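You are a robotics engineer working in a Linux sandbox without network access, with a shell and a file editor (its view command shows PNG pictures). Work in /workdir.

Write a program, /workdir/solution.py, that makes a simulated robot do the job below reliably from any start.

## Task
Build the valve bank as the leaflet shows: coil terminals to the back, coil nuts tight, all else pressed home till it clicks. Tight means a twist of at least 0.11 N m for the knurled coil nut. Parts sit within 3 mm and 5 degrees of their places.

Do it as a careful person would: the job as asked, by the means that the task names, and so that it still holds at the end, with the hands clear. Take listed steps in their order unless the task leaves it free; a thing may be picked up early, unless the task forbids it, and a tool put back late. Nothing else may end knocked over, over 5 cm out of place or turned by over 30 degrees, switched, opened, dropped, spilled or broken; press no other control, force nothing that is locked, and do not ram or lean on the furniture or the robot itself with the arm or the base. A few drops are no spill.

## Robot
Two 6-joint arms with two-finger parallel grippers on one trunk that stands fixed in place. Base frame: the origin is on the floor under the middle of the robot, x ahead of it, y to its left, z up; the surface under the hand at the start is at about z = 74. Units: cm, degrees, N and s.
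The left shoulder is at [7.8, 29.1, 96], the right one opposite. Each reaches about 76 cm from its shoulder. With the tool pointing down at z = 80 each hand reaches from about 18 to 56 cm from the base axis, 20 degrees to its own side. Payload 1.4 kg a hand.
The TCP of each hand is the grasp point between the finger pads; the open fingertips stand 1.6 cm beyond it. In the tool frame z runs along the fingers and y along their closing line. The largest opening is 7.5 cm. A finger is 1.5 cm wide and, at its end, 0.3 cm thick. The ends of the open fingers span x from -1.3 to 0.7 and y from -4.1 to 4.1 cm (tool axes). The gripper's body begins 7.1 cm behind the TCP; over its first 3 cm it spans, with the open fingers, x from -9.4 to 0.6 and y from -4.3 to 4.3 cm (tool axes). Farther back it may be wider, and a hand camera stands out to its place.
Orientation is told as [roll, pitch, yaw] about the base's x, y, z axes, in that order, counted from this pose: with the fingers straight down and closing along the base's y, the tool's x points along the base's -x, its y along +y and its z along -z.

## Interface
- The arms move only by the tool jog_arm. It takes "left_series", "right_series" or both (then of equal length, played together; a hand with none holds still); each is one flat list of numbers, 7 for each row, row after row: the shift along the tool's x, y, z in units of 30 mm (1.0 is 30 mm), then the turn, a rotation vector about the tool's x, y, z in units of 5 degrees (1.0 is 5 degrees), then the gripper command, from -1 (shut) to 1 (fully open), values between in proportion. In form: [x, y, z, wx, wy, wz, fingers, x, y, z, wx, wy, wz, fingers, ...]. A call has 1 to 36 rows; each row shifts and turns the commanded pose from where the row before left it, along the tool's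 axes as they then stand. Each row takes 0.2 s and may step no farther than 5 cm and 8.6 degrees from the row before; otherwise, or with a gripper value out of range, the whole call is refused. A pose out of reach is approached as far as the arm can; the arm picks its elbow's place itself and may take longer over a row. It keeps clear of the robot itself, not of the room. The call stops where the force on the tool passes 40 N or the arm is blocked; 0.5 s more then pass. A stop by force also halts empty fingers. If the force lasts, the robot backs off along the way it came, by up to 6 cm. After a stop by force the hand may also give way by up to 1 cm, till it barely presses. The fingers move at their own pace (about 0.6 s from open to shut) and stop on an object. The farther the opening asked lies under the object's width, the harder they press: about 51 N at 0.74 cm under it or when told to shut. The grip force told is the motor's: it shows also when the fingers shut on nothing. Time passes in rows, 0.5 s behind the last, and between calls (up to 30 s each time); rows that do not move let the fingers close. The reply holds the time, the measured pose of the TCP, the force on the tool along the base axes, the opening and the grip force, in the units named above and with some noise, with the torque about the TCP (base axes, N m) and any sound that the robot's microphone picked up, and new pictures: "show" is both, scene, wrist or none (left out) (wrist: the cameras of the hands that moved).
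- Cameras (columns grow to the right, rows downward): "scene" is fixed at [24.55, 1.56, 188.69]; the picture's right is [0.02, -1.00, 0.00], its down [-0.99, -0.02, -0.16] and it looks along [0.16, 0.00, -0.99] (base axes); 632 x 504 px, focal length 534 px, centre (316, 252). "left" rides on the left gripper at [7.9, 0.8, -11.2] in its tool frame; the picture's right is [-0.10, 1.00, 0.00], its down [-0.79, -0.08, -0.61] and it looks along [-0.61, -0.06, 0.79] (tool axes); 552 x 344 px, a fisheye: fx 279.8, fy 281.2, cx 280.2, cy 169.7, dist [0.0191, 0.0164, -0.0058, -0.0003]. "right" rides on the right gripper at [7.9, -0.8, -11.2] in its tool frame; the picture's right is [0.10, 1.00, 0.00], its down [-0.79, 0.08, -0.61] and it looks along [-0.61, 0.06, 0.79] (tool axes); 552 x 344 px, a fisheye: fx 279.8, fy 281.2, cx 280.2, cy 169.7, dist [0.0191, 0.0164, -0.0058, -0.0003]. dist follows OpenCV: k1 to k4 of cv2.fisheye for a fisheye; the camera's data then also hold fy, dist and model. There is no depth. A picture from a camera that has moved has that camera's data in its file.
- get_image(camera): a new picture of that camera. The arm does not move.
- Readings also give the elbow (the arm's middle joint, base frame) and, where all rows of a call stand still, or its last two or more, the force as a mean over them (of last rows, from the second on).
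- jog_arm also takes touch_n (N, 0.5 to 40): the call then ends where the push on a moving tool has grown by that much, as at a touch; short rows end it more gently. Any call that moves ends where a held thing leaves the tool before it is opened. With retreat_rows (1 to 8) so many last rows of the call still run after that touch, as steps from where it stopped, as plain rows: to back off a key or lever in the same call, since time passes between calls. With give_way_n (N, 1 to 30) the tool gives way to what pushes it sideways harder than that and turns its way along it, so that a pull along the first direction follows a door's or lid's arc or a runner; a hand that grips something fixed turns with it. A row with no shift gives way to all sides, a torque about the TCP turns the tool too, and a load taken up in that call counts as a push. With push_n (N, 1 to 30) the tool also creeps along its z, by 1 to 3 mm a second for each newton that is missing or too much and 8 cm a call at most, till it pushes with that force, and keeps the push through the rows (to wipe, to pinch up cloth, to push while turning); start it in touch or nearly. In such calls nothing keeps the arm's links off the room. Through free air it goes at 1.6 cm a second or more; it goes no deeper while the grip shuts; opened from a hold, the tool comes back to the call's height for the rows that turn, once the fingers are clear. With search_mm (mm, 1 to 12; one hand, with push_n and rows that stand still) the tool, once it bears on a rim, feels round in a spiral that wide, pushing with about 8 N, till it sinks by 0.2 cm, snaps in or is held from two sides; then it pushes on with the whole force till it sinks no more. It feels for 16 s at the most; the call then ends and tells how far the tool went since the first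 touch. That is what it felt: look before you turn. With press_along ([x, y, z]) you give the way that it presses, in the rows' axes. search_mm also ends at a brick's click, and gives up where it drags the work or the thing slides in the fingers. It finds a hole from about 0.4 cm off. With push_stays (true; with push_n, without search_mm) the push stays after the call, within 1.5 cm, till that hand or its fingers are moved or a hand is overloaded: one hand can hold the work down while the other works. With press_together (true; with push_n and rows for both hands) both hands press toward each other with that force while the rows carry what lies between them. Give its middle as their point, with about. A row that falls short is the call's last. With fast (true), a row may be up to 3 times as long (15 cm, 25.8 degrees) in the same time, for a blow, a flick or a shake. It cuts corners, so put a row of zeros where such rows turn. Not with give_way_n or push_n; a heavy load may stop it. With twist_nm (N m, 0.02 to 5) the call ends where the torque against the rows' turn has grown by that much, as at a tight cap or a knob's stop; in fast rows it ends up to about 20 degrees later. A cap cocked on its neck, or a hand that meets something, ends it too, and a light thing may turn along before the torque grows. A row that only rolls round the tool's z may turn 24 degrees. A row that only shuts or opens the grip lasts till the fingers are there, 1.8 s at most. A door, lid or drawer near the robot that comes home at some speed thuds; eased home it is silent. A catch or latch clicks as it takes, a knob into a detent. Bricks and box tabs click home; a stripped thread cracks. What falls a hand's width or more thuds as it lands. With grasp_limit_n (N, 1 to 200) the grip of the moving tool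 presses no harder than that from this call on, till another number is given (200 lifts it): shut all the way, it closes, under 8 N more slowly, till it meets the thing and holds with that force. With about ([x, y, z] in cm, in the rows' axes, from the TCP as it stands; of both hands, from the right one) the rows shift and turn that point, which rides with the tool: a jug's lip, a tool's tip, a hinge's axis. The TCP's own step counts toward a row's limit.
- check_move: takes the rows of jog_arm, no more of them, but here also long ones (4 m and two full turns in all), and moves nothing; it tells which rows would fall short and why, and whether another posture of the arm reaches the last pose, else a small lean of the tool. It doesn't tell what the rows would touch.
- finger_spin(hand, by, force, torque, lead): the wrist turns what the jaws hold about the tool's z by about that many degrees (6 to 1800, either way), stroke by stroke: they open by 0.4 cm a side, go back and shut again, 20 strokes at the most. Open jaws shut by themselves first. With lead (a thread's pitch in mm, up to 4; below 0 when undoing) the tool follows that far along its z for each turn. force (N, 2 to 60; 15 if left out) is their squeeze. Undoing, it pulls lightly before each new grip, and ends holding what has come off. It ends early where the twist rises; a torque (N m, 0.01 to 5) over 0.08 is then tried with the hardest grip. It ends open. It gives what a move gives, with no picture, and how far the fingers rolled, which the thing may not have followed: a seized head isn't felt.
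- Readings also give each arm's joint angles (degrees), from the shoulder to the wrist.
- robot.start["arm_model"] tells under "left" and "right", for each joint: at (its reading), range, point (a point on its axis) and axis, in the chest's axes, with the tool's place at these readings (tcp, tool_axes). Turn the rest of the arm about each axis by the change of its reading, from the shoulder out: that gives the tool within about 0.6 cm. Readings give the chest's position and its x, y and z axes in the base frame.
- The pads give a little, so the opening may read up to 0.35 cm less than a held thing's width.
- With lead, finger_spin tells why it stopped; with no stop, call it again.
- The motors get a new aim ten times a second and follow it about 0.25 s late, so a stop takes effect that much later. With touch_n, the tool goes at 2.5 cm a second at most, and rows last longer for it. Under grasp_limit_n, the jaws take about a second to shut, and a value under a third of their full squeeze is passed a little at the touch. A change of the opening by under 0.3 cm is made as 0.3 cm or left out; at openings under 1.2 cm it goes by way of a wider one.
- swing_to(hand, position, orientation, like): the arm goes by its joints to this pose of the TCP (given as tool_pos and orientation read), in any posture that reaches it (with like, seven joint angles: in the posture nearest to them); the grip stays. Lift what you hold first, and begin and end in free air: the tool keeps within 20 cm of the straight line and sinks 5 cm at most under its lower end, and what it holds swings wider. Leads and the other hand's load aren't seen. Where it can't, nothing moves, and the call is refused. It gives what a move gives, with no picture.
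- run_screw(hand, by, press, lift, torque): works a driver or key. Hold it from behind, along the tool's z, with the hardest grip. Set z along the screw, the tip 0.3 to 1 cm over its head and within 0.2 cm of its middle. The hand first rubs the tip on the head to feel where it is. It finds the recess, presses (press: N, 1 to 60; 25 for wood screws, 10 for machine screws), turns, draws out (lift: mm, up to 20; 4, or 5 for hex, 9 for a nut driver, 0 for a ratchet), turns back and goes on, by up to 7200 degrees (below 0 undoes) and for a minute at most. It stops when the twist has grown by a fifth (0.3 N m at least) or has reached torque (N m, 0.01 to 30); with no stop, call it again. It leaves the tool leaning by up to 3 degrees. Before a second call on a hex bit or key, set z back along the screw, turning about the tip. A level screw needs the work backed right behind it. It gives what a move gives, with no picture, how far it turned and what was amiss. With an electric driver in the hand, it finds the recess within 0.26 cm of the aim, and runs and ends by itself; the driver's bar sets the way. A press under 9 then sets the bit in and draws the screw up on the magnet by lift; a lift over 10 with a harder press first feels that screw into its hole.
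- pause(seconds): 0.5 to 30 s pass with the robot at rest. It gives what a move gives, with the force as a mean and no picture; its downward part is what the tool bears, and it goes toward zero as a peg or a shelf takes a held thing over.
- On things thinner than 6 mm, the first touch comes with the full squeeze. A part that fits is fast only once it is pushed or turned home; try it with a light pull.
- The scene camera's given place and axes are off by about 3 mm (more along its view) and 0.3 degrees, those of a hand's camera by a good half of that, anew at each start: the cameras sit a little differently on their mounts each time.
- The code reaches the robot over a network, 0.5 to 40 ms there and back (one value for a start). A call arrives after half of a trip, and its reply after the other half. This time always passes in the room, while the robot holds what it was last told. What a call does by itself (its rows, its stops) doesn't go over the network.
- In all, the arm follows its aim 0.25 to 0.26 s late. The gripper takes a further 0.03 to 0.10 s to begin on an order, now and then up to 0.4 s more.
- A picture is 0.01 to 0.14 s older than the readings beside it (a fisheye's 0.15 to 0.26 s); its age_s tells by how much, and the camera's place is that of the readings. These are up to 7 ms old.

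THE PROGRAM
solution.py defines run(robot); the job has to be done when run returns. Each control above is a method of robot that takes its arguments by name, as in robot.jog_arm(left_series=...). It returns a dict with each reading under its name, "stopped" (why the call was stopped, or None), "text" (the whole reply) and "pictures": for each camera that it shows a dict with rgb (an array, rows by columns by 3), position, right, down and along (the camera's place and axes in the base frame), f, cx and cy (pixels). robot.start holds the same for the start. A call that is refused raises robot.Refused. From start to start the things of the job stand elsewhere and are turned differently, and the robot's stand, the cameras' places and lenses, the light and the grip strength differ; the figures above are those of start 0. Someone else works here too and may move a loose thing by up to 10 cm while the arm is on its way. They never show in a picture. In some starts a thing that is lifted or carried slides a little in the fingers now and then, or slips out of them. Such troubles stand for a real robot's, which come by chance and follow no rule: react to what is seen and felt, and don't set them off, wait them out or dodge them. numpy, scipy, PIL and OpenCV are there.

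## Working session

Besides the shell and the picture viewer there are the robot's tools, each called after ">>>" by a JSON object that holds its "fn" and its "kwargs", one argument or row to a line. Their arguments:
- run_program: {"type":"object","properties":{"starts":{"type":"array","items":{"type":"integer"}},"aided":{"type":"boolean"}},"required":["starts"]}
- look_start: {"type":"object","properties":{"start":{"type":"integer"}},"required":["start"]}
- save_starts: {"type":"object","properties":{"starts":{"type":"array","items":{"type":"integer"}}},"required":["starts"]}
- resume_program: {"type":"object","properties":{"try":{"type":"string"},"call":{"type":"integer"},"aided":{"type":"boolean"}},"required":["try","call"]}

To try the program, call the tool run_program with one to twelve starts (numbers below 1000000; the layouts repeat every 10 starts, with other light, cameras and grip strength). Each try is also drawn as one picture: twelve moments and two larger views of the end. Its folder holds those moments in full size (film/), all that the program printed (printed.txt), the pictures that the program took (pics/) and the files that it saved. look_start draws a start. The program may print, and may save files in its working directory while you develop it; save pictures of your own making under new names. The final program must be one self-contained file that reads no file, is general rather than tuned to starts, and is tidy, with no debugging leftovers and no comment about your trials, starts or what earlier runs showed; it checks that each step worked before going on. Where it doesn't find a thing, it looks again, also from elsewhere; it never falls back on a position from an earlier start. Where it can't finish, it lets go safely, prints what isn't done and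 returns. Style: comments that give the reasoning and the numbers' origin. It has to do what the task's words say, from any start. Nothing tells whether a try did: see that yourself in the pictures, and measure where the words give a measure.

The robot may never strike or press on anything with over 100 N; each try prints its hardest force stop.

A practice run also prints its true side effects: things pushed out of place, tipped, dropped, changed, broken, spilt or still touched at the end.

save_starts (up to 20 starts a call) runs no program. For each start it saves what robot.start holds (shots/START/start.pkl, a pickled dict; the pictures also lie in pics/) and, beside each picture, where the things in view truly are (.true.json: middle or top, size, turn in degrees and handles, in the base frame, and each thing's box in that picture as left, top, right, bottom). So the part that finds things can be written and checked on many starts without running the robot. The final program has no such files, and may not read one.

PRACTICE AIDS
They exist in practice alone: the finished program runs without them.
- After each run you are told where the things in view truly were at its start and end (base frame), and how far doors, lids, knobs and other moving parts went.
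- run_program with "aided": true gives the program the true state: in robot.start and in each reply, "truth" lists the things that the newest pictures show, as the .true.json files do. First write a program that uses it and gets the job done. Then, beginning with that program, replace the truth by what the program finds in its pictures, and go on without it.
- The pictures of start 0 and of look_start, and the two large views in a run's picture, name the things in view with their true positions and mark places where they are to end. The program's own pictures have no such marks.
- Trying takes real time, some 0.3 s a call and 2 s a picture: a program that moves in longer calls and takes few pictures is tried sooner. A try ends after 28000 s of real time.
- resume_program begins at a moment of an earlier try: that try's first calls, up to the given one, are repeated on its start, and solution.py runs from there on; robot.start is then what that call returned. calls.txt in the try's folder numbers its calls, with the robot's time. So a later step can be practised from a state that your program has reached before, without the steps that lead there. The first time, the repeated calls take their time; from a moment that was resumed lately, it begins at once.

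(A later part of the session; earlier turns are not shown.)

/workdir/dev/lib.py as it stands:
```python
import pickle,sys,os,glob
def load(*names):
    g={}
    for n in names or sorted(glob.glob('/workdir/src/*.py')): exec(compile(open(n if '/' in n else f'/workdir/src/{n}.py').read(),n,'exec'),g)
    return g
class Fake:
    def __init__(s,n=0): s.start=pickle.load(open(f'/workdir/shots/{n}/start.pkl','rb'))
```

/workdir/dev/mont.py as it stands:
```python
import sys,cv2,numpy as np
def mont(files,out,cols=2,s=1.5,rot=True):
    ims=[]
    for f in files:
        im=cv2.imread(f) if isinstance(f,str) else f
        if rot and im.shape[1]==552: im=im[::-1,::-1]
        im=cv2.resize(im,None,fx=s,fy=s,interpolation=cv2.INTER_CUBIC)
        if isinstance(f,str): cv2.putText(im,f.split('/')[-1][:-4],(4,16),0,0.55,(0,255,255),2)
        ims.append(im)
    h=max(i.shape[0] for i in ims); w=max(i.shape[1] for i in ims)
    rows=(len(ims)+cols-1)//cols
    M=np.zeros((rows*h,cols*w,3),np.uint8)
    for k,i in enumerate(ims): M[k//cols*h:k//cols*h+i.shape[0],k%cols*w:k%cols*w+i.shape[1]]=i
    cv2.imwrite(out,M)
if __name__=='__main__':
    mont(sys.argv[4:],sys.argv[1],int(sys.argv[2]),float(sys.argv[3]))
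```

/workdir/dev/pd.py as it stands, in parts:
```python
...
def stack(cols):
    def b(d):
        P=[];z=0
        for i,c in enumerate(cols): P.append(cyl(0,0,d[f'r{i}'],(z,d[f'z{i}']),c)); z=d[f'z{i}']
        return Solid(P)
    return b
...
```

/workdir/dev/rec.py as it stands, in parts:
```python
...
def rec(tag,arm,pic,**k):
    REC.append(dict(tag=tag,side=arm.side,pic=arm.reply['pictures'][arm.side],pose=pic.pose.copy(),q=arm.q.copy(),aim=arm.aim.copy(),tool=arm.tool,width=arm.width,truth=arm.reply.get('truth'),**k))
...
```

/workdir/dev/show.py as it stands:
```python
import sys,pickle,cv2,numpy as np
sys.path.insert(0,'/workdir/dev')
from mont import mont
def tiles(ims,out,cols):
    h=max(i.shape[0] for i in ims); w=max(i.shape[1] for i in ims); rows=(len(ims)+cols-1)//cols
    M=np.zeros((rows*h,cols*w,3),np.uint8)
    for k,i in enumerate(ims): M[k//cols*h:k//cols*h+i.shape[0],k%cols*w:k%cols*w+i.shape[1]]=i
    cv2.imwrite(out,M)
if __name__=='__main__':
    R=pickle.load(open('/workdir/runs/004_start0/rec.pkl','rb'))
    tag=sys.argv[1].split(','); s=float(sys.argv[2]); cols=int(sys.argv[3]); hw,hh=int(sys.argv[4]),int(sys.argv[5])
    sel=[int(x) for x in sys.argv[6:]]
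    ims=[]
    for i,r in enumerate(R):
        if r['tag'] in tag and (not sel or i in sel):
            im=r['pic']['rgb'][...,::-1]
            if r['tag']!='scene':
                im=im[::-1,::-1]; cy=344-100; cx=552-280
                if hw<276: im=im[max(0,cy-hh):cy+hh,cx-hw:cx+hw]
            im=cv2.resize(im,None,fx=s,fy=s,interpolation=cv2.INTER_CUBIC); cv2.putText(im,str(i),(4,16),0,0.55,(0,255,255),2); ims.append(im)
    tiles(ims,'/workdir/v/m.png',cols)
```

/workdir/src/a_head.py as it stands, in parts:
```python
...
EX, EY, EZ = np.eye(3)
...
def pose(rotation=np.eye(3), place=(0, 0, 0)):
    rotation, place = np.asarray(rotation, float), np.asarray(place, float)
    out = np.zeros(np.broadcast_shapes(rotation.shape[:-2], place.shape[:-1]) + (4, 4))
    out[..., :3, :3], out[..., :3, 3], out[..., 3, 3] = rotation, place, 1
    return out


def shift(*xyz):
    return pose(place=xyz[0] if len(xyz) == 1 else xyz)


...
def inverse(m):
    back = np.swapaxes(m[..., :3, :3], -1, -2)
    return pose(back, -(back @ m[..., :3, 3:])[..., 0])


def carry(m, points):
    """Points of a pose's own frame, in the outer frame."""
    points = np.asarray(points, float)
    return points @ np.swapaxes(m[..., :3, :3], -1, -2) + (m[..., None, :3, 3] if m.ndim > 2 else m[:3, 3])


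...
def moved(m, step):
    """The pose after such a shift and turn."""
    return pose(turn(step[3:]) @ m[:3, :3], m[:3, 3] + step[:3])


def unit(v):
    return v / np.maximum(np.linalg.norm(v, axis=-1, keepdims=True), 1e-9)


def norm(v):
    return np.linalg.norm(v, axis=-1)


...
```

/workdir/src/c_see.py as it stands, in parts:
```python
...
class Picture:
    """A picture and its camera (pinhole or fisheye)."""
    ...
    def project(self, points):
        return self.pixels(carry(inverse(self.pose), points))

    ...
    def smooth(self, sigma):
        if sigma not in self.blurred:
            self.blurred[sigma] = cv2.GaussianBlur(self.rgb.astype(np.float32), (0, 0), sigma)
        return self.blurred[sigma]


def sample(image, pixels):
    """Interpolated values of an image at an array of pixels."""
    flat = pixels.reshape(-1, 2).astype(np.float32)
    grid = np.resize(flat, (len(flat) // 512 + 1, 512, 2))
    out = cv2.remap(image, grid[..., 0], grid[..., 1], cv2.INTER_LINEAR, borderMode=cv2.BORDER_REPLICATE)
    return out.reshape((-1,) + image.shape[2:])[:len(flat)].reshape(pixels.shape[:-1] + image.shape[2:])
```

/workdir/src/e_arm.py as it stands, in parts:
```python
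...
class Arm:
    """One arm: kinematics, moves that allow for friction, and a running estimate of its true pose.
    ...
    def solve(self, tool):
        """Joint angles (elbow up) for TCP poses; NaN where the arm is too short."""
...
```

View /workdir/v/m.png

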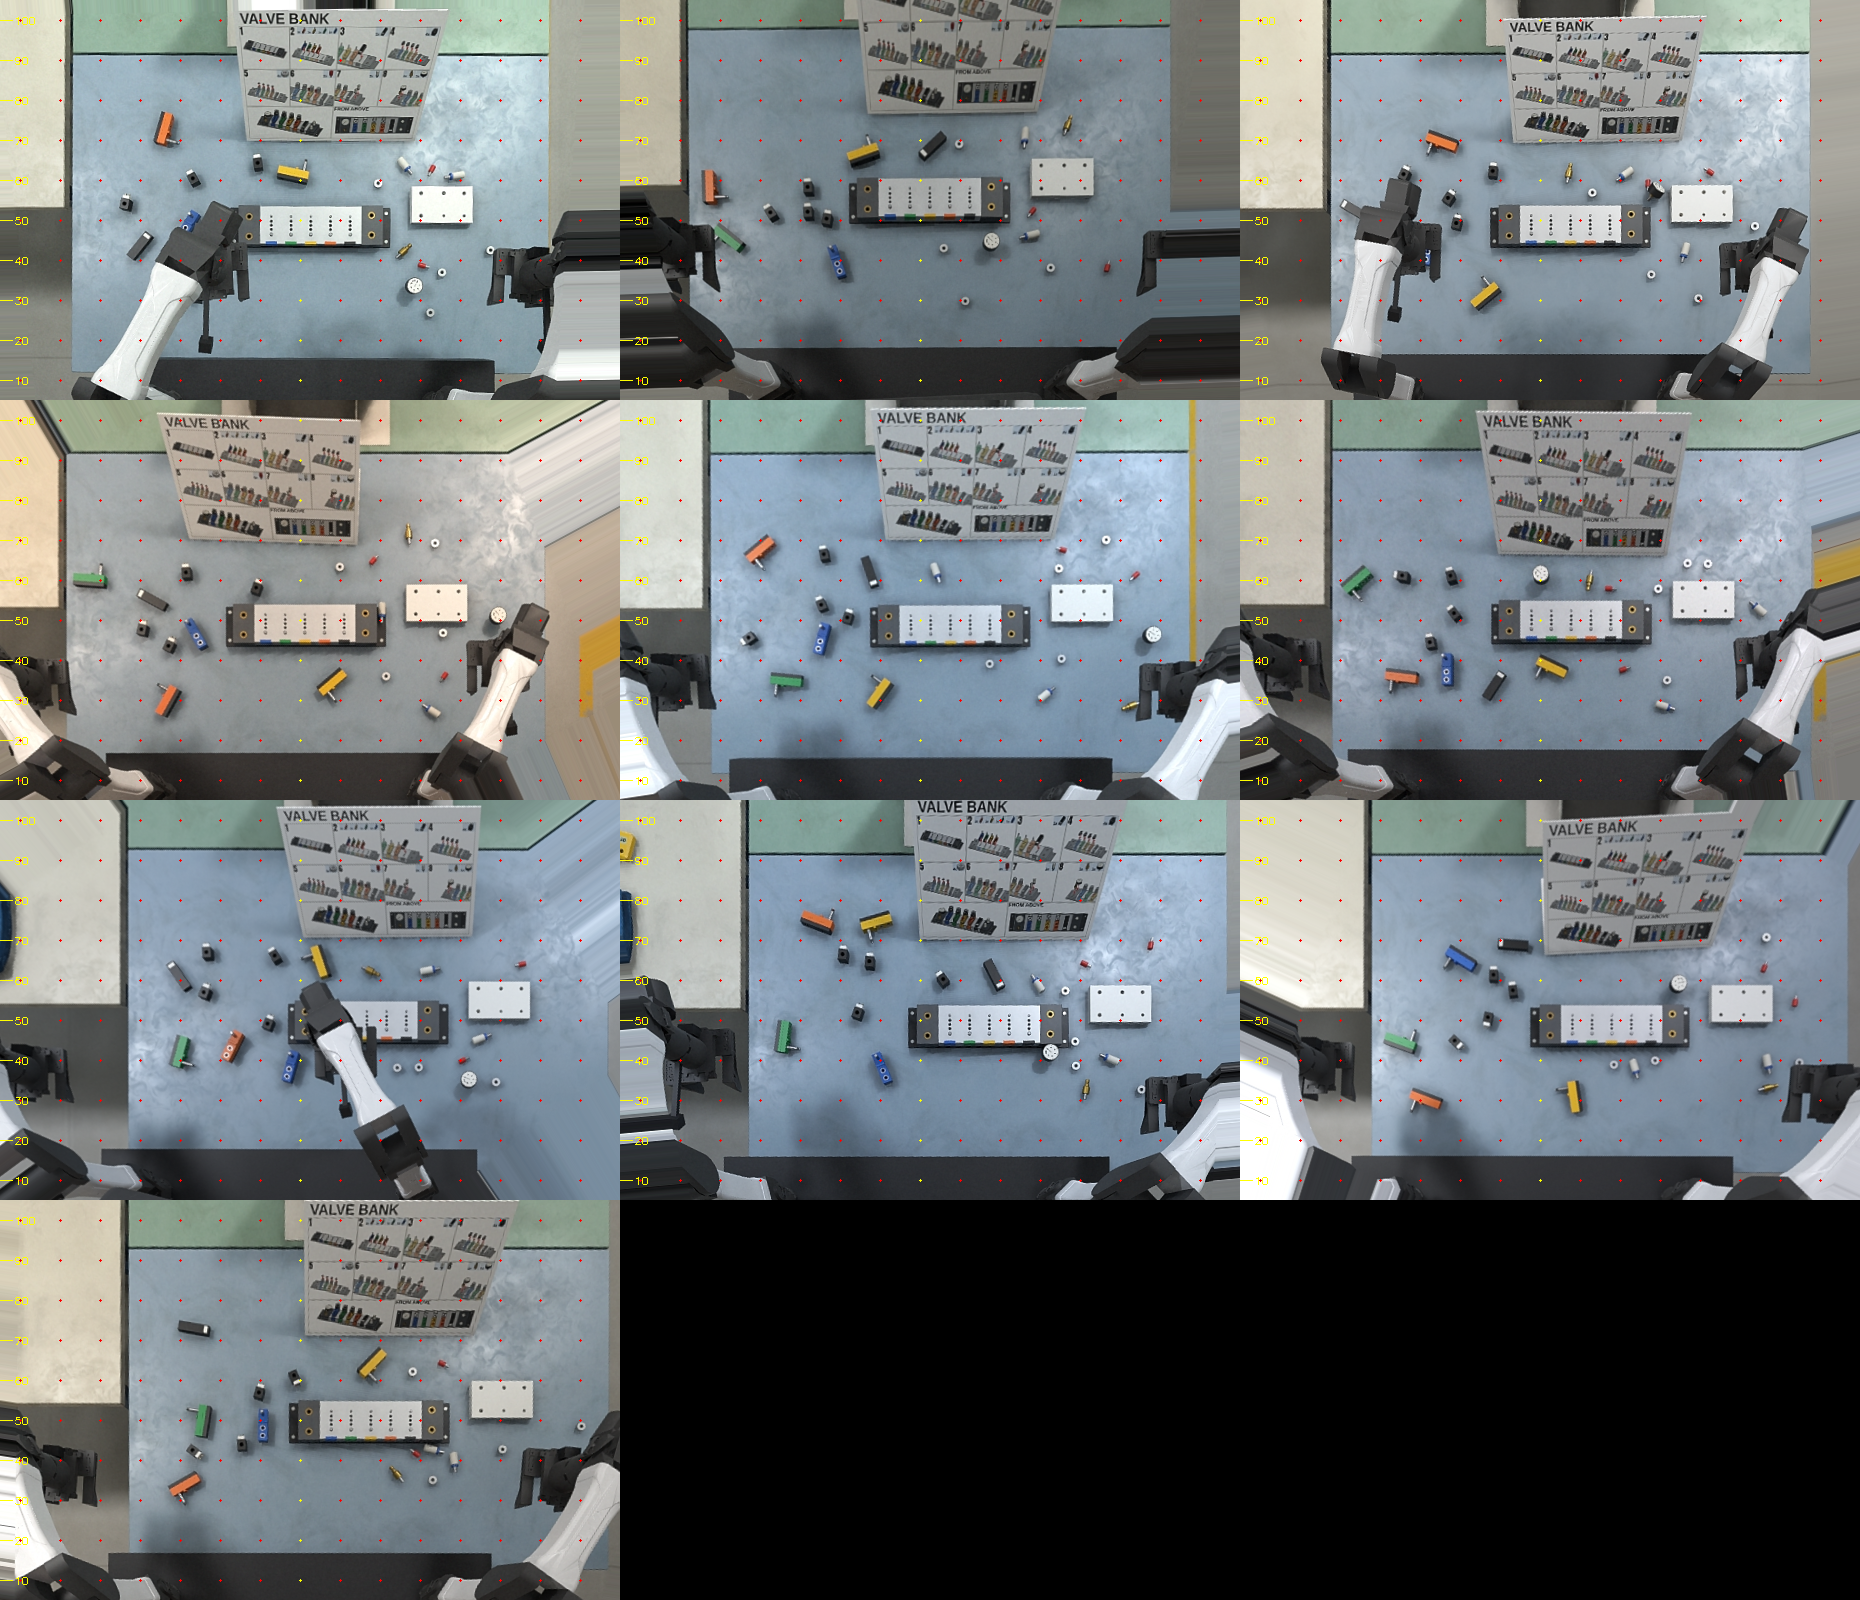

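```bash
cd /workdir; cat > src/b_shape.py <<'E'


# ---------------------------------------------------------------- shapes
# Typical RGB of each material beside the bench's, and how much its log brightness varies with light and gloss.
PAINTS = {"bench": (140, 165, 190, 0.22), "black": (52, 54, 58, 0.38), "hole": (24, 24, 26, 0.45),
          "grey": (88, 92, 98, 0.3), "white": (218, 222, 224, 0.22), "cream": (190, 192, 186, 0.25),
          "steel": (150, 153, 157, 0.5), "brass": (160, 130, 55, 0.4), "blue": (50, 90, 185, 0.3),
          "green": (50, 140, 75, 0.3), "yellow": (212, 172, 45, 0.28), "orange": (210, 102, 52, 0.28),
          "red": (175, 45, 48, 0.3)}
PAINT = {name: k for k, name in enumerate(PAINTS)}
COLOUR = np.log(np.array([p[:3] for p in PAINTS.values()], np.float32) + 25)
SIDES = [(0, 1, 2), (4, 6, 5), (0, 4, 1), (2, 3, 6), (0, 2, 4), (1, 5, 3)]
RIMS = np.array([(a, a | bit) for a in range(8) for bit in (1, 2, 4) if not a & bit])


def wedge(paint, *levels):
    """A six-sided block between two rectangles, each given as (x range, y range, z)."""
    return paint, np.array([(x, y, z) for xs, ys, z in levels for y in sorted(ys) for x in sorted(xs)], float)


def box(paint, xs, ys, zs):
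    return wedge(paint, (xs, ys, zs[0]), (xs, ys, zs[1]))


def peg(paint, radius, zs, x=0.0, y=0.0):
    return paint, np.array([x, y, radius, *zs], float)


def both(half):
    return -half, half


class Solid:
    """A rigid shape of blocks and upright cylinders."""

    def __init__(self, *pieces):
        blocks, pegs = [[p for p in pieces if p[1].ndim == n] for n in (2, 1)]
        self.paints = np.array([PAINT[p[0]] for p in blocks + pegs])
        self.corners = np.array([p[1] for p in blocks]).reshape(-1, 8, 3)
        self.pegs = np.array([p[1] for p in pegs]).reshape(-1, 5)
        a, b, c = np.moveaxis(self.corners[:, SIDES], 2, 0)
        self.normals = unit(np.cross(c - a, b - a)).reshape(-1, 3)
        self.offsets = (self.normals * a.reshape(-1, 3)).sum(axis=1)
        self.points = np.vstack([self.outline(np.array([99.0, 0, 0]), 0.25)[0], self.corners.reshape(-1, 3)])
        self.middle = (self.points.min(axis=0) + self.points.max(axis=0)) / 2
        self.radius = norm(self.points - self.middle).max() + 0.05

    def cast(self, eyes, rays):
        """Distance to each ray's first hit (inf for none), the paint there and a number for the face."""
        eyes, rays = np.atleast_2d(eyes), np.where(np.abs(rays) < 1e-7, 1e-7, rays)
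        rate = (rays @ self.normals.T).reshape(len(rays), -1, 6) + 1e-12
        reach = (self.offsets - eyes @ self.normals.T).reshape(len(eyes), -1, 6) / rate
        entry = np.where(rate < 0, reach, -np.inf)
        near, face, far = entry.max(axis=2), entry.argmax(axis=2), np.where(rate > 0, reach, np.inf).min(axis=2)
        off, flat = eyes[:, None, :2] - self.pegs[:, :2], (rays[:, :2] ** 2).sum(axis=1)[:, None]
        along = off[..., 0] * rays[:, :1] + off[..., 1] * rays[:, 1:2]
        square = along ** 2 - flat * ((off ** 2).sum(axis=2) - self.pegs[:, 2] ** 2)
        root = np.sqrt(np.maximum(square, 0))
        low, high = [(self.pegs[:, k] - eyes[:, 2:]) / rays[:, 2:] for k in (3, 4)]
        mantle, lid = np.where(square > 0, (-along - root) / flat, np.inf), np.minimum(low, high)
        near, face = np.hstack([near, np.maximum(mantle, lid)]), np.hstack([face, mantle > lid])
        far = np.hstack([far, np.minimum((root - along) / flat, np.maximum(low, high))])
        near[(near > far) | (near < 0)] = np.inf
        piece, ray = near.argmin(axis=1), np.arange(len(rays))
        return near[ray, piece], self.paints[piece], face[ray, piece]

    def outline(self, eye, step):
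        """Points and directions along all edges, and along the cylinders' contours as seen from the eye."""
        ends, points, ways = [self.corners[:, RIMS].reshape(-1, 2, 3)], [], []
        for x, y, radius, low, high in self.pegs:
            angle = np.linspace(0, 2 * np.pi, max(8, int(2 * np.pi * radius / step)), endpoint=False) + 0.1
            ring = np.column_stack([np.cos(angle), np.sin(angle), 0 * angle])
            for z in (low, high) if high - low > 0.05 else (high,):
                points.append(ring * radius + [x, y, z])
                ways.append(np.cross(EZ, ring))
            spread = np.arccos(radius / max(np.hypot(eye[0] - x, eye[1] - y), radius))
            angles = np.arctan2(eye[1] - y, eye[0] - x) + np.array([spread, -spread])
            ends.append([[(x + radius * np.cos(a), y + radius * np.sin(a), z) for z in (low, high)] for a in angles])
        ends = np.vstack(ends)
        span = ends[:, 1] - ends[:, 0]
        counts = np.where(norm(span) < 0.12, 0, np.maximum(norm(span) // step, 1)).astype(int)
        line = np.repeat(np.arange(len(ends)), counts)
        share = (np.arange(len(line)) - (np.cumsum(counts) - counts)[line] + 0.5) / counts[line]
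        return np.vstack(points + [ends[line, 0] + span[line] * share[:, None]]), np.vstack(ways + [unit(span[line])])


def trace(things, eye, rays):
    """As Solid.cast, for a list of (solid, pose) and rays from one eye; the bench lies behind it all."""
    best, paints, faces = np.full(len(rays), np.inf), np.zeros(len(rays), int), np.full(len(rays), -1)
    for solid, place in things:
        to = carry(place, solid.middle) - eye
        close = np.flatnonzero(to @ to - (rays @ to) ** 2 < solid.radius ** 2)
        for some in np.array_split(close, len(close) // 4000 + 1) if len(close) else []:
            far, paint, face = solid.cast(carry(inverse(place), eye), rays[some] @ place[:3, :3])
            wins = far < best[some]
            best[some[wins]], paints[some[wins]], faces[some[wins]] = far[wins], paint[wins], face[wins]
    return best, paints, faces


# All sizes were measured by fitting these shapes to close-up pictures. Each frame is that of the finished
# bank: x to the back, y to the left, z up from the thing's underside.
DECK, PITCH, PIN, PORTS = 3.6, 4.8, 0.7, (2.4, 14.8)         # the manifold's top, stations, pins and end ports
BODY, TUBE, TIP, FRONT_PORT, COIL = 2.8, 2.4, 6.0, -2.7, 2.6     # a valve's body, tube and port; a coil's height
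ORDER = ["blue", "green", "yellow", "orange", "black"]      # the stations from the left, as the leaflet shows
STATIONS = [(2 - k) * PITCH for k in range(5)]


def manifold_shape():
    pieces = [box("white", both(4.53), both(12.32), (0.5, DECK)), box("black", both(5.04), both(19.98), (0, 0.5))]
    for side in (1, -1):
        pieces.append(box("grey", both(4.71), (side * 12.32, side * 17.55), (0.5, DECK + 0.02)))
        for x in both(PORTS[0]):
            pieces += [peg("brass", 0.83, (DECK, DECK + 0.04), x, side * PORTS[1]),
                       peg("hole", 0.47, (DECK, DECK + 0.045), x, side * PORTS[1])]
    for paint, y in zip(ORDER, STATIONS):
        pieces += [peg("black", 0.34, (DECK, DECK + 0.01), x, y) for x in (-1, 0, 1)]
        pieces += [peg("steel", 0.39, (DECK, DECK + PIN), -2.2, y), peg("steel", 0.25, (DECK, DECK + PIN), 2.2, y),
                   box(paint, (-4.54, -3.93), (y - 1.4, y + 1.4), (DECK - 2.2, DECK + 0.01))]
    return Solid(*pieces)


def valve_shape(paint):
    ports = [peg(ring, radius, (BODY, BODY + rise), x) for x in (FRONT_PORT, -0.8)
             for ring, radius, rise in (("white", 0.67, 0.01), ("hole", 0.39, 0.02))]
    return Solid(box("black", both(3.8), both(1.1), (0, 0.9)), box(paint, both(3.8), both(1.1), (0.9, BODY)),
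                 box(paint, (0.47, 1.0), both(1.08), (BODY, 3.1)), peg("steel", 0.39, (BODY, 5.3), TUBE),
                 peg("steel", 0.36, (5.3, TIP), TUBE), *ports)


def hand_shape(width):
    """The two wedge fingers at an opening, and the rail that they ride on."""
    # Height along the tool's z, far edge in x, and thickness; the camera's side is flat, at x = 0.5.
    levels = [(-7.0, -6.5, 2.5), (-5.1, -5.3, 2.5), (-1.35, -2.8, 0.75), (1.55, -0.15, 0.17)]
    pieces = [wedge("black", *[((x, 0.5), (side * width / 2, side * (width / 2 + thick)), z) for z, x, thick in pair])
              for side in (1, -1) for pair in zip(levels, levels[1:])]
    return Solid(*pieces)


MANIFOLD = manifold_shape()
RACK = Solid(box("white", both(4.35), both(7.5), (0, 2.0)),
             *[peg("grey", 0.4, (2.0, 2.01), x, y) for x in both(2.68) for y in (-5.25, 0, 5.25)])
RAIL = Solid(box("black", (-9.4, 1.2), both(5.0), (-12.0, -6.6)))
E
cat >> src/c_see.py <<'E'


class Edges:
    """The visible edges of some things in a picture: points, pixels, normals and expected changes of colour."""

    def __init__(self, picture, things, others, spacing):
        eye, points, ways = picture.pose[:3, 3], [], []
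        for solid, place in things:
            local = carry(inverse(place), eye)
            p, w = solid.outline(local, spacing * norm(solid.points - local).min() / picture.focal[0])
            points.append(carry(place, p))
            ways.append(w @ place[:3, :3].T)
        points, ways, scene = np.vstack(points), np.vstack(ways), things + others
        pixels = picture.project(points)
        keep = ((pixels > 4) & (pixels < np.array(picture.rgb.shape[1::-1]) - 5)).all(axis=1)
        self.in_frame = keep.sum()
        keep[keep] = trace(scene, eye, unit(points[keep] - eye))[0] > norm(points[keep] - eye) - 0.06
        points, pixels = points[keep], pixels[keep]
        normals = unit((picture.project(points + 0.01 * ways[keep]) - pixels)[:, ::-1] * [-1, 1])
        (far_a, a, face_a), (far_b, b, face_b) = [
            trace(scene, eye, picture.rays(pixels + k * normals) @ picture.pose[:3, :3].T) for k in (-1.3, 1.3)]
        crease = (face_a != face_b) | (np.abs(np.minimum(far_a, 999) - np.minimum(far_b, 999)) > 0.5)
        # An edge right beside something nearer would be confused with that thing's own.
        keep = ((a != b) | crease) & (np.abs(np.minimum(far_a, far_b) - norm(points - eye)) < 0.7)
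        change = COLOUR[b] - COLOUR[a]
        # Steel mirrors its surroundings and may look lighter or darker than what lies beside it.
        sure = (norm(change) > 0.45) & (((a != PAINT["steel"]) & (b != PAINT["steel"])) | (norm(change) > 1.7))
        self.points, self.pixels, self.normals = points[keep], pixels[keep], normals[keep]
        self.sure, self.change = sure[keep], unit(change[keep])

    def response(self, steps):
        """How well colour steps (edges by places by RGB) match what each edge should show."""
        return np.where(self.sure[:, None], np.einsum("esc,ec->es", steps, self.change), 0.7 * norm(steps))

    def measure(self, picture, reach):
        """Pixels along each normal to the best matching edge within reach, and its strength from 0 to 1."""
        along = np.arange(-reach - 1, reach + 1.01, 0.5)
        lines = self.pixels[:, None] + along[:, None] * self.normals[:, None]
        aside = (self.normals[:, ::-1] * [-1, 1])[:, None]
        values = sum(sample(picture.smooth(0.6), lines + k * aside) for k in (-1, 0, 1)) / 3
        r = self.response((values[:, 4:] - values[:, :-4]) / (values.mean(axis=1, keepdims=True) + 25))
        peaks = (r[:, 1:-1] >= r[:, :-2]) & (r[:, 1:-1] > r[:, 2:])
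        merit = peaks * np.sqrt(np.maximum(r[:, 1:-1], 0)) * np.exp(-0.75 * (along[3:-3] / reach) ** 2)
        best, edge = merit.argmax(axis=1) + 1, np.arange(len(r))
        before, top, after = r[edge, best - 1], r[edge, best], r[edge, best + 1]
        offsets = along[best + 2] + 0.25 * (before - after) / np.minimum(before - 2 * top + after, -1e-6)
        strength = np.clip((top - 0.04) / 0.25, 0, 1) * (merit.max(axis=1) > 0)
        return np.where(strength > 0, offsets, 0), strength

    def vote(self, picture, reach):
        """As measure, but for the shift and turn of the whole outline that matches best."""
        logs = np.log(picture.smooth(1.5) + 25)
        slopes = [cv2.Sobel(logs, -1, 1, 0) / 8, cv2.Sobel(logs, -1, 0, 1) / 8]
        grid = np.arange(-reach, reach + 0.1, 2.0)
        shifts = np.stack(np.meshgrid(grid, grid), axis=-1).reshape(-1, 2)
        swirl = (self.pixels - self.pixels.mean(axis=0))[:, ::-1] * [-1, 1]
        best, turns = (-np.inf, None), int(0.07 * norm(swirl).mean() * min(1, reach / 30) / 3)
        for k in range(-turns, turns + 1):
            moves = shifts + (swirl * 3 * k / norm(swirl).mean())[:, None]
            steps = sum(sample(slopes[a], self.pixels[:, None] + moves) * self.normals[:, a, None, None] for a in (0, 1))
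            votes = np.clip(self.response(steps), -0.1, 0.12) * np.where(self.sure, 1, 0.5)[:, None]
            score = votes.mean(axis=0) * (1 - 0.15 * (norm(shifts) / reach) ** 2)
            if score.max() > best[0]:
                best = score.max(), moves[:, score.argmax()]
        return (best[1] * self.normals).sum(axis=1), np.ones(len(self.pixels))


def spread(*sigmas, axes=np.eye(3)):
    """Weight matrix of a pose that is known to so many cm and degrees along the given axes."""
    frame = np.kron(np.eye(2), axes[:3, :3])
    return frame @ np.diag(np.array(sigmas, float) ** -2) @ frame.T


class Fit:
    """Moves a rigid group of things about a centre until its edges match a picture.

    prior weighs the way from where it was expected; reach is how many pixels off it may be.
    Gives the motion, the weight of what was seen, and the share of the edges that matched.
    """

    def __init__(self, picture, things, others, centre, prior, reach=10, spacing=4):
        self.motion, self.weight, self.share, self.count = np.eye(4), np.zeros((6, 6)), 0.0, 0
        step, fine = np.zeros(6), [4, 2.5, 2]

        def motion(s):
            return moved(shift(centre), s) @ shift(-centre)

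        for stage, width in enumerate(([reach, 7] if reach > 20 else [reach] if reach > 4 else []) + fine):
            voting = stage == 0 and reach > 4
            edges = Edges(picture, [(s, self.motion @ p) for s, p in things], others, spacing * (1 + voting * reach / 30))
            if len(edges.points) < 10:
                return
            offsets, strength = (edges.vote if voting else edges.measure)(picture, width)
            points, goal = carry(inverse(self.motion), edges.points), edges.pixels + offsets[:, None] * edges.normals
            for k in range(5):
                misses = np.array([((picture.project(carry(motion(step + d), points)) - goal) * edges.normals).sum(axis=1)
                                   for d in np.vstack([np.zeros(6), 1e-3 * np.eye(6)])])
                miss, slope = misses[0], (misses[1:] - misses[0]).T / 1e-3
                # Neighbouring points err alike, so each counts as if it were good to 1.5 px only.
                trust = strength / 2.25 / (1 + (miss / (99 if voting else max(0.6, width / 2 * 0.7 ** k))) ** 2) ** 2
                self.weight = slope.T @ (slope * trust[:, None])
                damping = np.diag([4, 4, 4, 1, 1, 1.0]) * voting
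                step = step - np.linalg.solve(self.weight + prior + damping, slope.T @ (trust * miss) + prior @ step)
            self.motion = motion(step)
        self.step, self.edges, self.matched = step, edges, strength * (np.abs(miss) < 1)
        self.share, self.count = self.matched.mean(), len(miss)
E
cat > dev/viz.py <<'E'
def overlay(pic,fits,s=3,crop=True,pad=12):
    im=cv2.resize(np.ascontiguousarray(pic.rgb[...,::-1]),None,fx=s,fy=s,interpolation=cv2.INTER_CUBIC); al=[]
    for f in fits:
        if not hasattr(f,'edges'): continue
        for p,g in zip(f.edges.pixels,f.matched): cv2.circle(im,tuple(np.rint((p+.5)*s-.5).astype(int)),1,(0,255,0) if g>0.3 else (255,0,255),-1)
        al.append(f.edges.pixels)
    if crop and al:
        uv=np.vstack(al); a=np.maximum(uv.min(0)-pad,0).astype(int)*s; b=(uv.max(0)+pad).astype(int)*s; im=im[a[1]:b[1],a[0]:b[0]]
    return np.ascontiguousarray(im[::-1,::-1] if pic.bend is not None else im)
E
cat > dev/f1.py <<'E'
from lib import *
from show import tiles
import time
globals().update(load()); exec(open('viz.py').read())
np.set_printoptions(precision=2,suppress=True,linewidth=200)
ims=[];S=[]
for n in range(20):
  for side in ('left','right'):
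    a=Arm(Fake(n),side); p=Picture(a.robot.start['pictures'][side],a.mount); t=time.time()
    f=Fit(p,[(hand_shape(a.width),np.eye(4))],[(RAIL,np.eye(4))],a.mount[:3,3],spread(.17,.17,.17,.17,.17,.17),reach=10)
    S.append(f.step); print(n,side,f.step,round(f.share,2),f.count,round(time.time()-t,2))
    if n<3: ims.append(overlay(p,[f],2))
print(np.mean(S,0),np.std(S,0)); tiles(ims,'../v/m.png',2)
E
cd dev; python3 f1.py | tail -22
```

```text
9 right [ 0.07 -0.14  0.03  0.01  0.02  0.03] 0.4 437 0.05
10 left [-0.03  0.08 -0.08  0.02  0.01 -0.03] 0.43 426 0.05
10 right [-0.08  0.15  0.09 -0.07  0.07  0.01] 0.41 431 0.05
11 left [ 0.16 -0.06 -0.05 -0.02  0.05  0.03] 0.4 446 0.05
11 right [ 0.1  -0.02  0.02 -0.02  0.09  0.03] 0.43 442 0.05
12 left [ 0.01 -0.09 -0.1   0.04  0.02  0.01] 0.41 434 0.05
12 right [ 0.18 -0.09 -0.08  0.03  0.06  0.  ] 0.31 437 0.05
13 left [-0.02  0.16 -0.09  0.01  0.03 -0.06] 0.44 425 0.05
13 right [ 0.2   0.2  -0.21 -0.05  0.03 -0.04] 0.43 459 0.06
14 left [ 0.2   0.05  0.08 -0.02  0.09 -0.  ] 0.43 447 0.06
14 right [ 0.13 -0.07  0.02 -0.    0.04  0.01] 0.4 441 0.06
15 left [ 0.29 -0.05 -0.01 -0.04  0.04  0.05] 0.41 456 0.05
15 right [-0.11 -0.1   0.2  -0.01  0.08  0.05] 0.42 423 0.05
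16 left [ 0.41 -0.1  -0.02 -0.03  0.1   0.06] 0.33 474 0.05
16 right [ 0.05 -0.16 -0.07  0.02  0.04  0.06] 0.31 428 0.06
17 left [ 0.15 -0.04 -0.16 -0.02  0.02  0.03] 0.41 441 0.06
17 right [ 0.04 -0.32 -0.01  0.09  0.06  0.06] 0.35 420 0.06
18 left [ 0.09  0.   -0.05 -0.01  0.06  0.03] 0.42 439 0.06
18 right [ 0.19  0.    0.04 -0.02  0.07  0.01] 0.42 446 0.06
19 left [ 0.1  -0.07  0.08  0.04  0.1  -0.03] 0.41 450 0.06
19 right [ 0.3  -0.08  0.01  0.04  0.09 -0.02] 0.4 453 0.05
[ 0.1   0.01  0.01 -0.01  0.06  0.01] [0.12 0.12 0.1  0.04 0.03 0.04]
```

View /workdir/v/m.png

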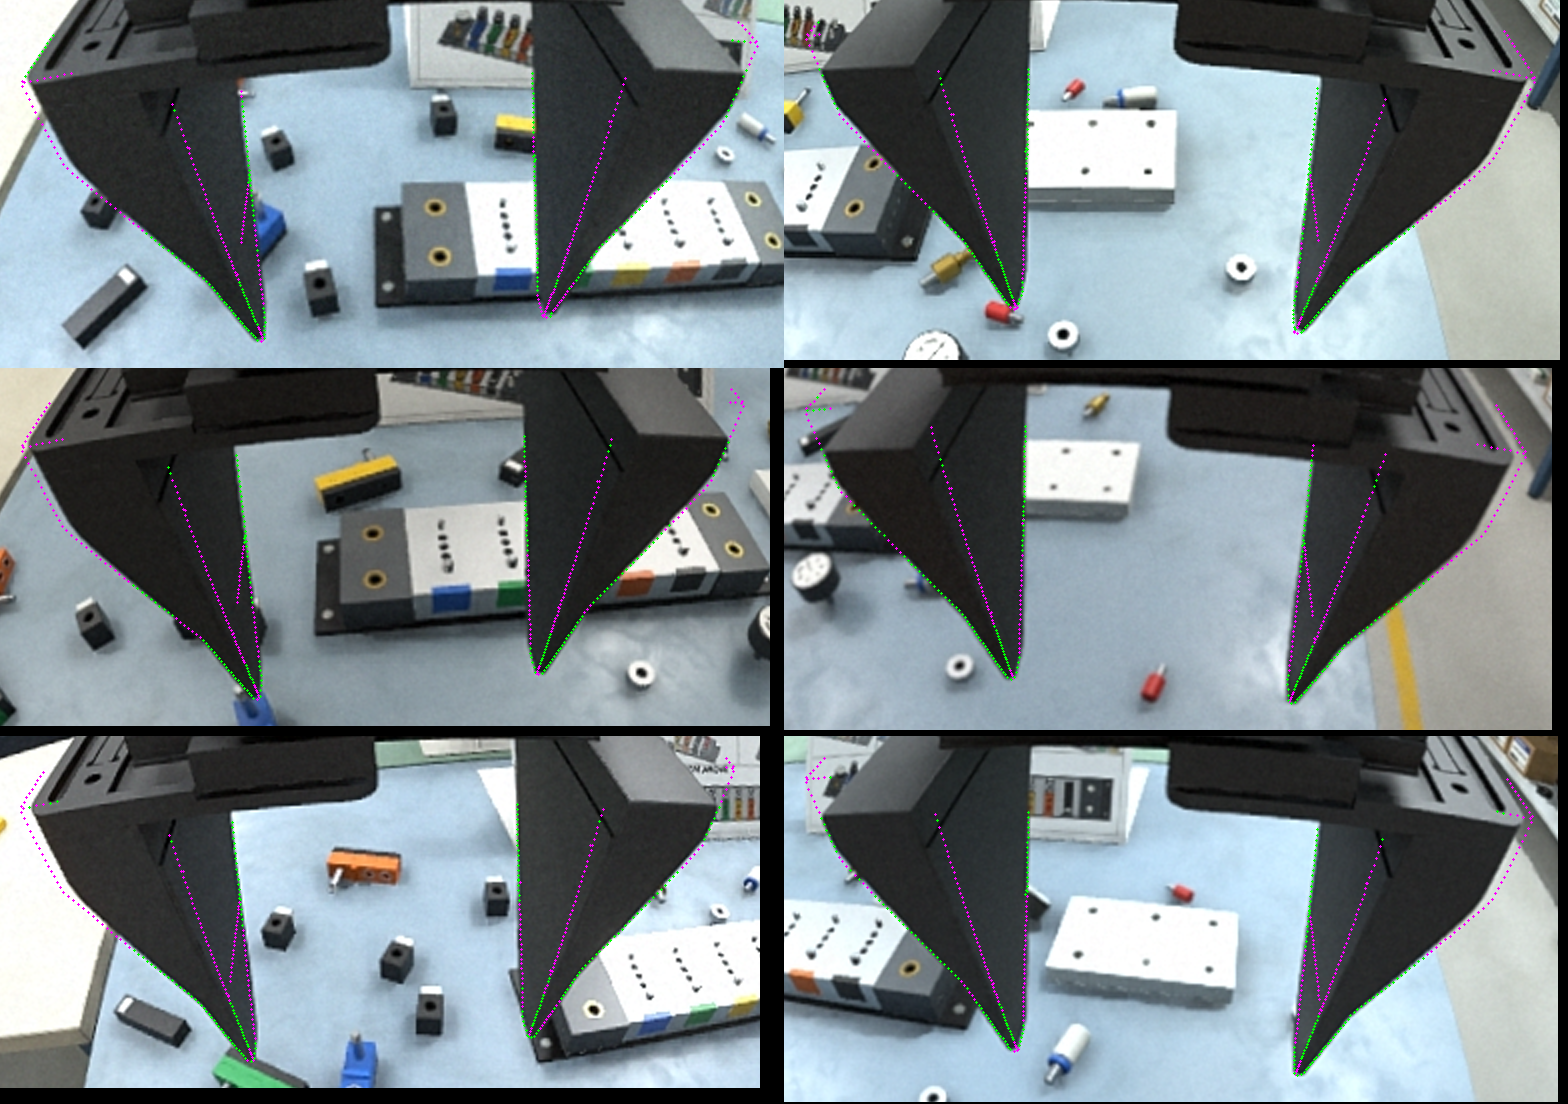

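```bash
cd /workdir; python3 - <<'E'
s=open('src/c_see.py').read()
old=s[s.index("        (far_a, a, face_a)"):s.index("        self.points, self.pixels, self.normals =")]
new='''        (far_a, a, face_a), (far_b, b, face_b), (_, before, _), (_, beyond, _) = [
            trace(scene, eye, picture.rays(pixels + k * normals) @ picture.pose[:3, :3].T) for k in (-1.3, 1.3, -4, 4)]
        change = COLOUR[b] - COLOUR[a]
        # Steel mirrors its surroundings and may look lighter or darker than what lies beside it.
        sure = (norm(change) > 0.45) & (((a != PAINT["steel"]) & (b != PAINT["steel"])) | (norm(change) > 1.7))
        crease = (face_a != face_b) | (np.abs(np.minimum(far_a, 999) - np.minimum(far_b, 999)) > 0.5)
        # An edge right beside something nearer, or a faint one beside a bold one, would be taken for that.
        keep = np.abs(np.minimum(far_a, far_b) - norm(points - eye)) < 0.7
        keep &= sure | (((a != b) | crease) & (before == a) & (beyond == b))
'''
open('src/c_see.py','w').write(s.replace(old,new))
E
cat > dev/pf.py <<'E'
from scipy.spatial import cKDTree
def parfit(groups,d,fixed=(),rounds=6,prior=0.3,reach0=4):
    """groups: list of dict(views=[(pic,build(d)->solid,place,others)],centre,prior); one shared motion per group"""
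    d=dict(d); keys=[k for k in d if k not in fixed]
    for g in groups: g['step']=np.zeros(6)
    for it in range(rounds):
        reach=max(2,reach0-it*0.7); H=np.eye(len(keys))/prior**2; gr=np.zeros(len(keys)); back=[]; sh=[]; cache={}
        for g in groups:
            mot=lambda s:moved(shift(g['centre']),s)@shift(-g['centre']); Jp=[];Jd=[];r=[];w=[]
            for pic,build,place,others in g['views']:
                if build not in cache: cache[build]=(build(d),[build({**d,k:d[k]+1e-5}) for k in keys])
                S,Sp=cache[build]; M=mot(g['step'])@place; E=Edges(pic,[(S,M)],others,5)
                if len(E.points)<10: continue
                off,st=E.measure(pic,reach); eye=carry(inverse(M),pic.pose[:3,3]); step=5*norm(S.points-eye).min()/pic.focal[0]
                P0=S.outline(eye,step)[0]; idx=cKDTree(P0).query(carry(inverse(M),E.points))[1]
                f=lambda M,P:((pic.project(carry(M,P))-E.pixels)*E.normals).sum(1); f0=f(M,P0[idx])
                Jp.append(np.column_stack([f(mot(g['step']+1e-3*e)@place,P0[idx])-f0 for e in np.eye(6)])/1e-3)
                Jd.append(np.column_stack([(f(M,P[idx])-f0)/1e-5 if len(P)==len(P0) else 0*off for P in (s.outline(eye,step)[0] for s in Sp)]))
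                r.append(-off); w.append(st/2.25/(1+(off/(reach/2))**2)**2); sh.append(np.mean(st*(np.abs(off)<1)))
            if not r: back.append(None); continue
            Jp,Jd,r,w=np.vstack(Jp),np.vstack(Jd),np.hstack(r),np.hstack(w)
            A=np.linalg.inv(Jp.T@(Jp*w[:,None])+g['prior']); B=Jp.T@(Jd*w[:,None]); b=Jp.T@(w*r)+g['prior']@g['step']
            H+=Jd.T@(Jd*w[:,None])-B.T@A@B; gr+=Jd.T@(w*r)-B.T@A@b; back.append((A,B,b))
        dx=-np.linalg.solve(H,gr)
        for k,x in zip(keys,dx): d[k]=float(d[k]+x)
        for g,bk in zip(groups,back):
            if bk: g['step']=g['step']-bk[0]@(bk[2]+bk[1]@dx)
        print(reach,round(np.mean(sh),3),np.abs(dx).max().round(3),flush=True)
    sd=np.sqrt(np.diag(np.linalg.inv(H))); print(', '.join(f'{k}={d[k]:.3f}'+(f'(±{s:.2f})' if s>0.02 else '') for k,s in zip(keys,sd))); return d
E
cat > dev/f2.py <<'E'
from lib import *
from show import tiles
globals().update(load()); exec(open('viz.py').read()); exec(open('pf.py').read())
np.set_printoptions(precision=2,suppress=True,linewidth=200)
import functools
@functools.cache
def B(width):
    def b(d):
        lv=[(d[f'z{i}'],d[f'x{i}'],d[f't{i}']) for i in range(4)]
        return Solid(*[wedge("black", *[((x, d['c']), (side * width / 2, side * (width / 2 + t)), z) for z, x, t in pair]) for side in (1, -1) for pair in zip(lv, lv[1:])])
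    return b
d=dict(c=0.5)
for i,(z,x,t) in enumerate([(-6.2, -6, 2.4), (-5.1, -5.3, 2.4), (-1.35, -2.8, 0.75), (1.55, -0.15, 0.17)]): d.update({f'z{i}':z,f'x{i}':x,f't{i}':t})
G=[]; O=[(RAIL,np.eye(4))]; pr=spread(.15,.15,.15,.17,.17,.17)
REC=pickle.load(open('../runs/004_start0/rec.pkl','rb'))
for n in range(20):
  for side in ('left','right'):
    a=Arm(Fake(n),side); p=Picture(a.robot.start['pictures'][side],a.mount)
    f=Fit(p,[(hand_shape(a.width),np.eye(4))],O,a.mount[:3,3],pr,reach=10); V=[(p,B(7.49),np.eye(4),O)]
    if n==0: V+=[(Picture(r['pic'],a.mount),B(round(r['width'],2)),np.eye(4),O) for r in REC if r['tag']=='fing' and r['side']==side]*3
    G.append(dict(views=V,centre=a.mount[:3,3],prior=pr))
d=parfit(G,d,('z0','x0'),rounds=8,reach0=6)
S=np.array([g['step'] for g in G]); print(S[:2],S[::2].mean(0),S[1::2].mean(0),S.std(0))
ims=[]
for g in G[:2]:
  for v in g['views'][0:6:2]:
    f=Fit(v[0],[(v[1](d),np.eye(4))],O,g['centre'],pr); print(f.step,f.share); ims.append(overlay(v[0],[f],2.5).copy() if 0 else overlay(v[0],[f],2))
tiles(ims,'../v/m.png',3)
E
cd dev; python3 f2.py
```

```text
6.0 0.126 0.31
5.3 0.345 0.164
4.6 0.489 0.039
3.9000000000000004 0.54 0.018
3.2 0.558 0.015
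2.5 0.562 0.013
2 0.56 0.021
2 0.554 0.026
c=0.671(±0.02), t0=2.401, z1=-5.027(±0.02), x1=-4.853(±0.06), t1=2.295, z2=-1.047, x2=-2.500(±0.03), t2=0.664, z3=1.487, x3=-0.622(±0.03), t3=0.242
[[ 0.09  0.   -0.16 -0.12 -0.04 -0.48]
 [-0.07 -0.11 -0.05  0.2  -0.15  0.3 ]] [ 0.    0.03 -0.13 -0.01 -0.03 -0.05] [-0.   -0.01 -0.09  0.03 -0.03  0.02] [0.15 0.1  0.18 0.07 0.04 0.1 ]
[ 0.05  0.11 -0.12  0.04  0.01 -0.07] 0.56613576
[ 0.07  0.11 -0.15  0.03  0.   -0.05] 0.63353515
[ 0.07  0.1  -0.11  0.08  0.   -0.03] 0.64838123
[-0.1  -0.18 -0.03  0.06 -0.04  0.05] 0.63571197
[-0.09 -0.19 -0.04  0.05 -0.05  0.04] 0.63934857
[-0.03 -0.2  -0.12  0.02 -0.04  0.04] 0.62779593
```

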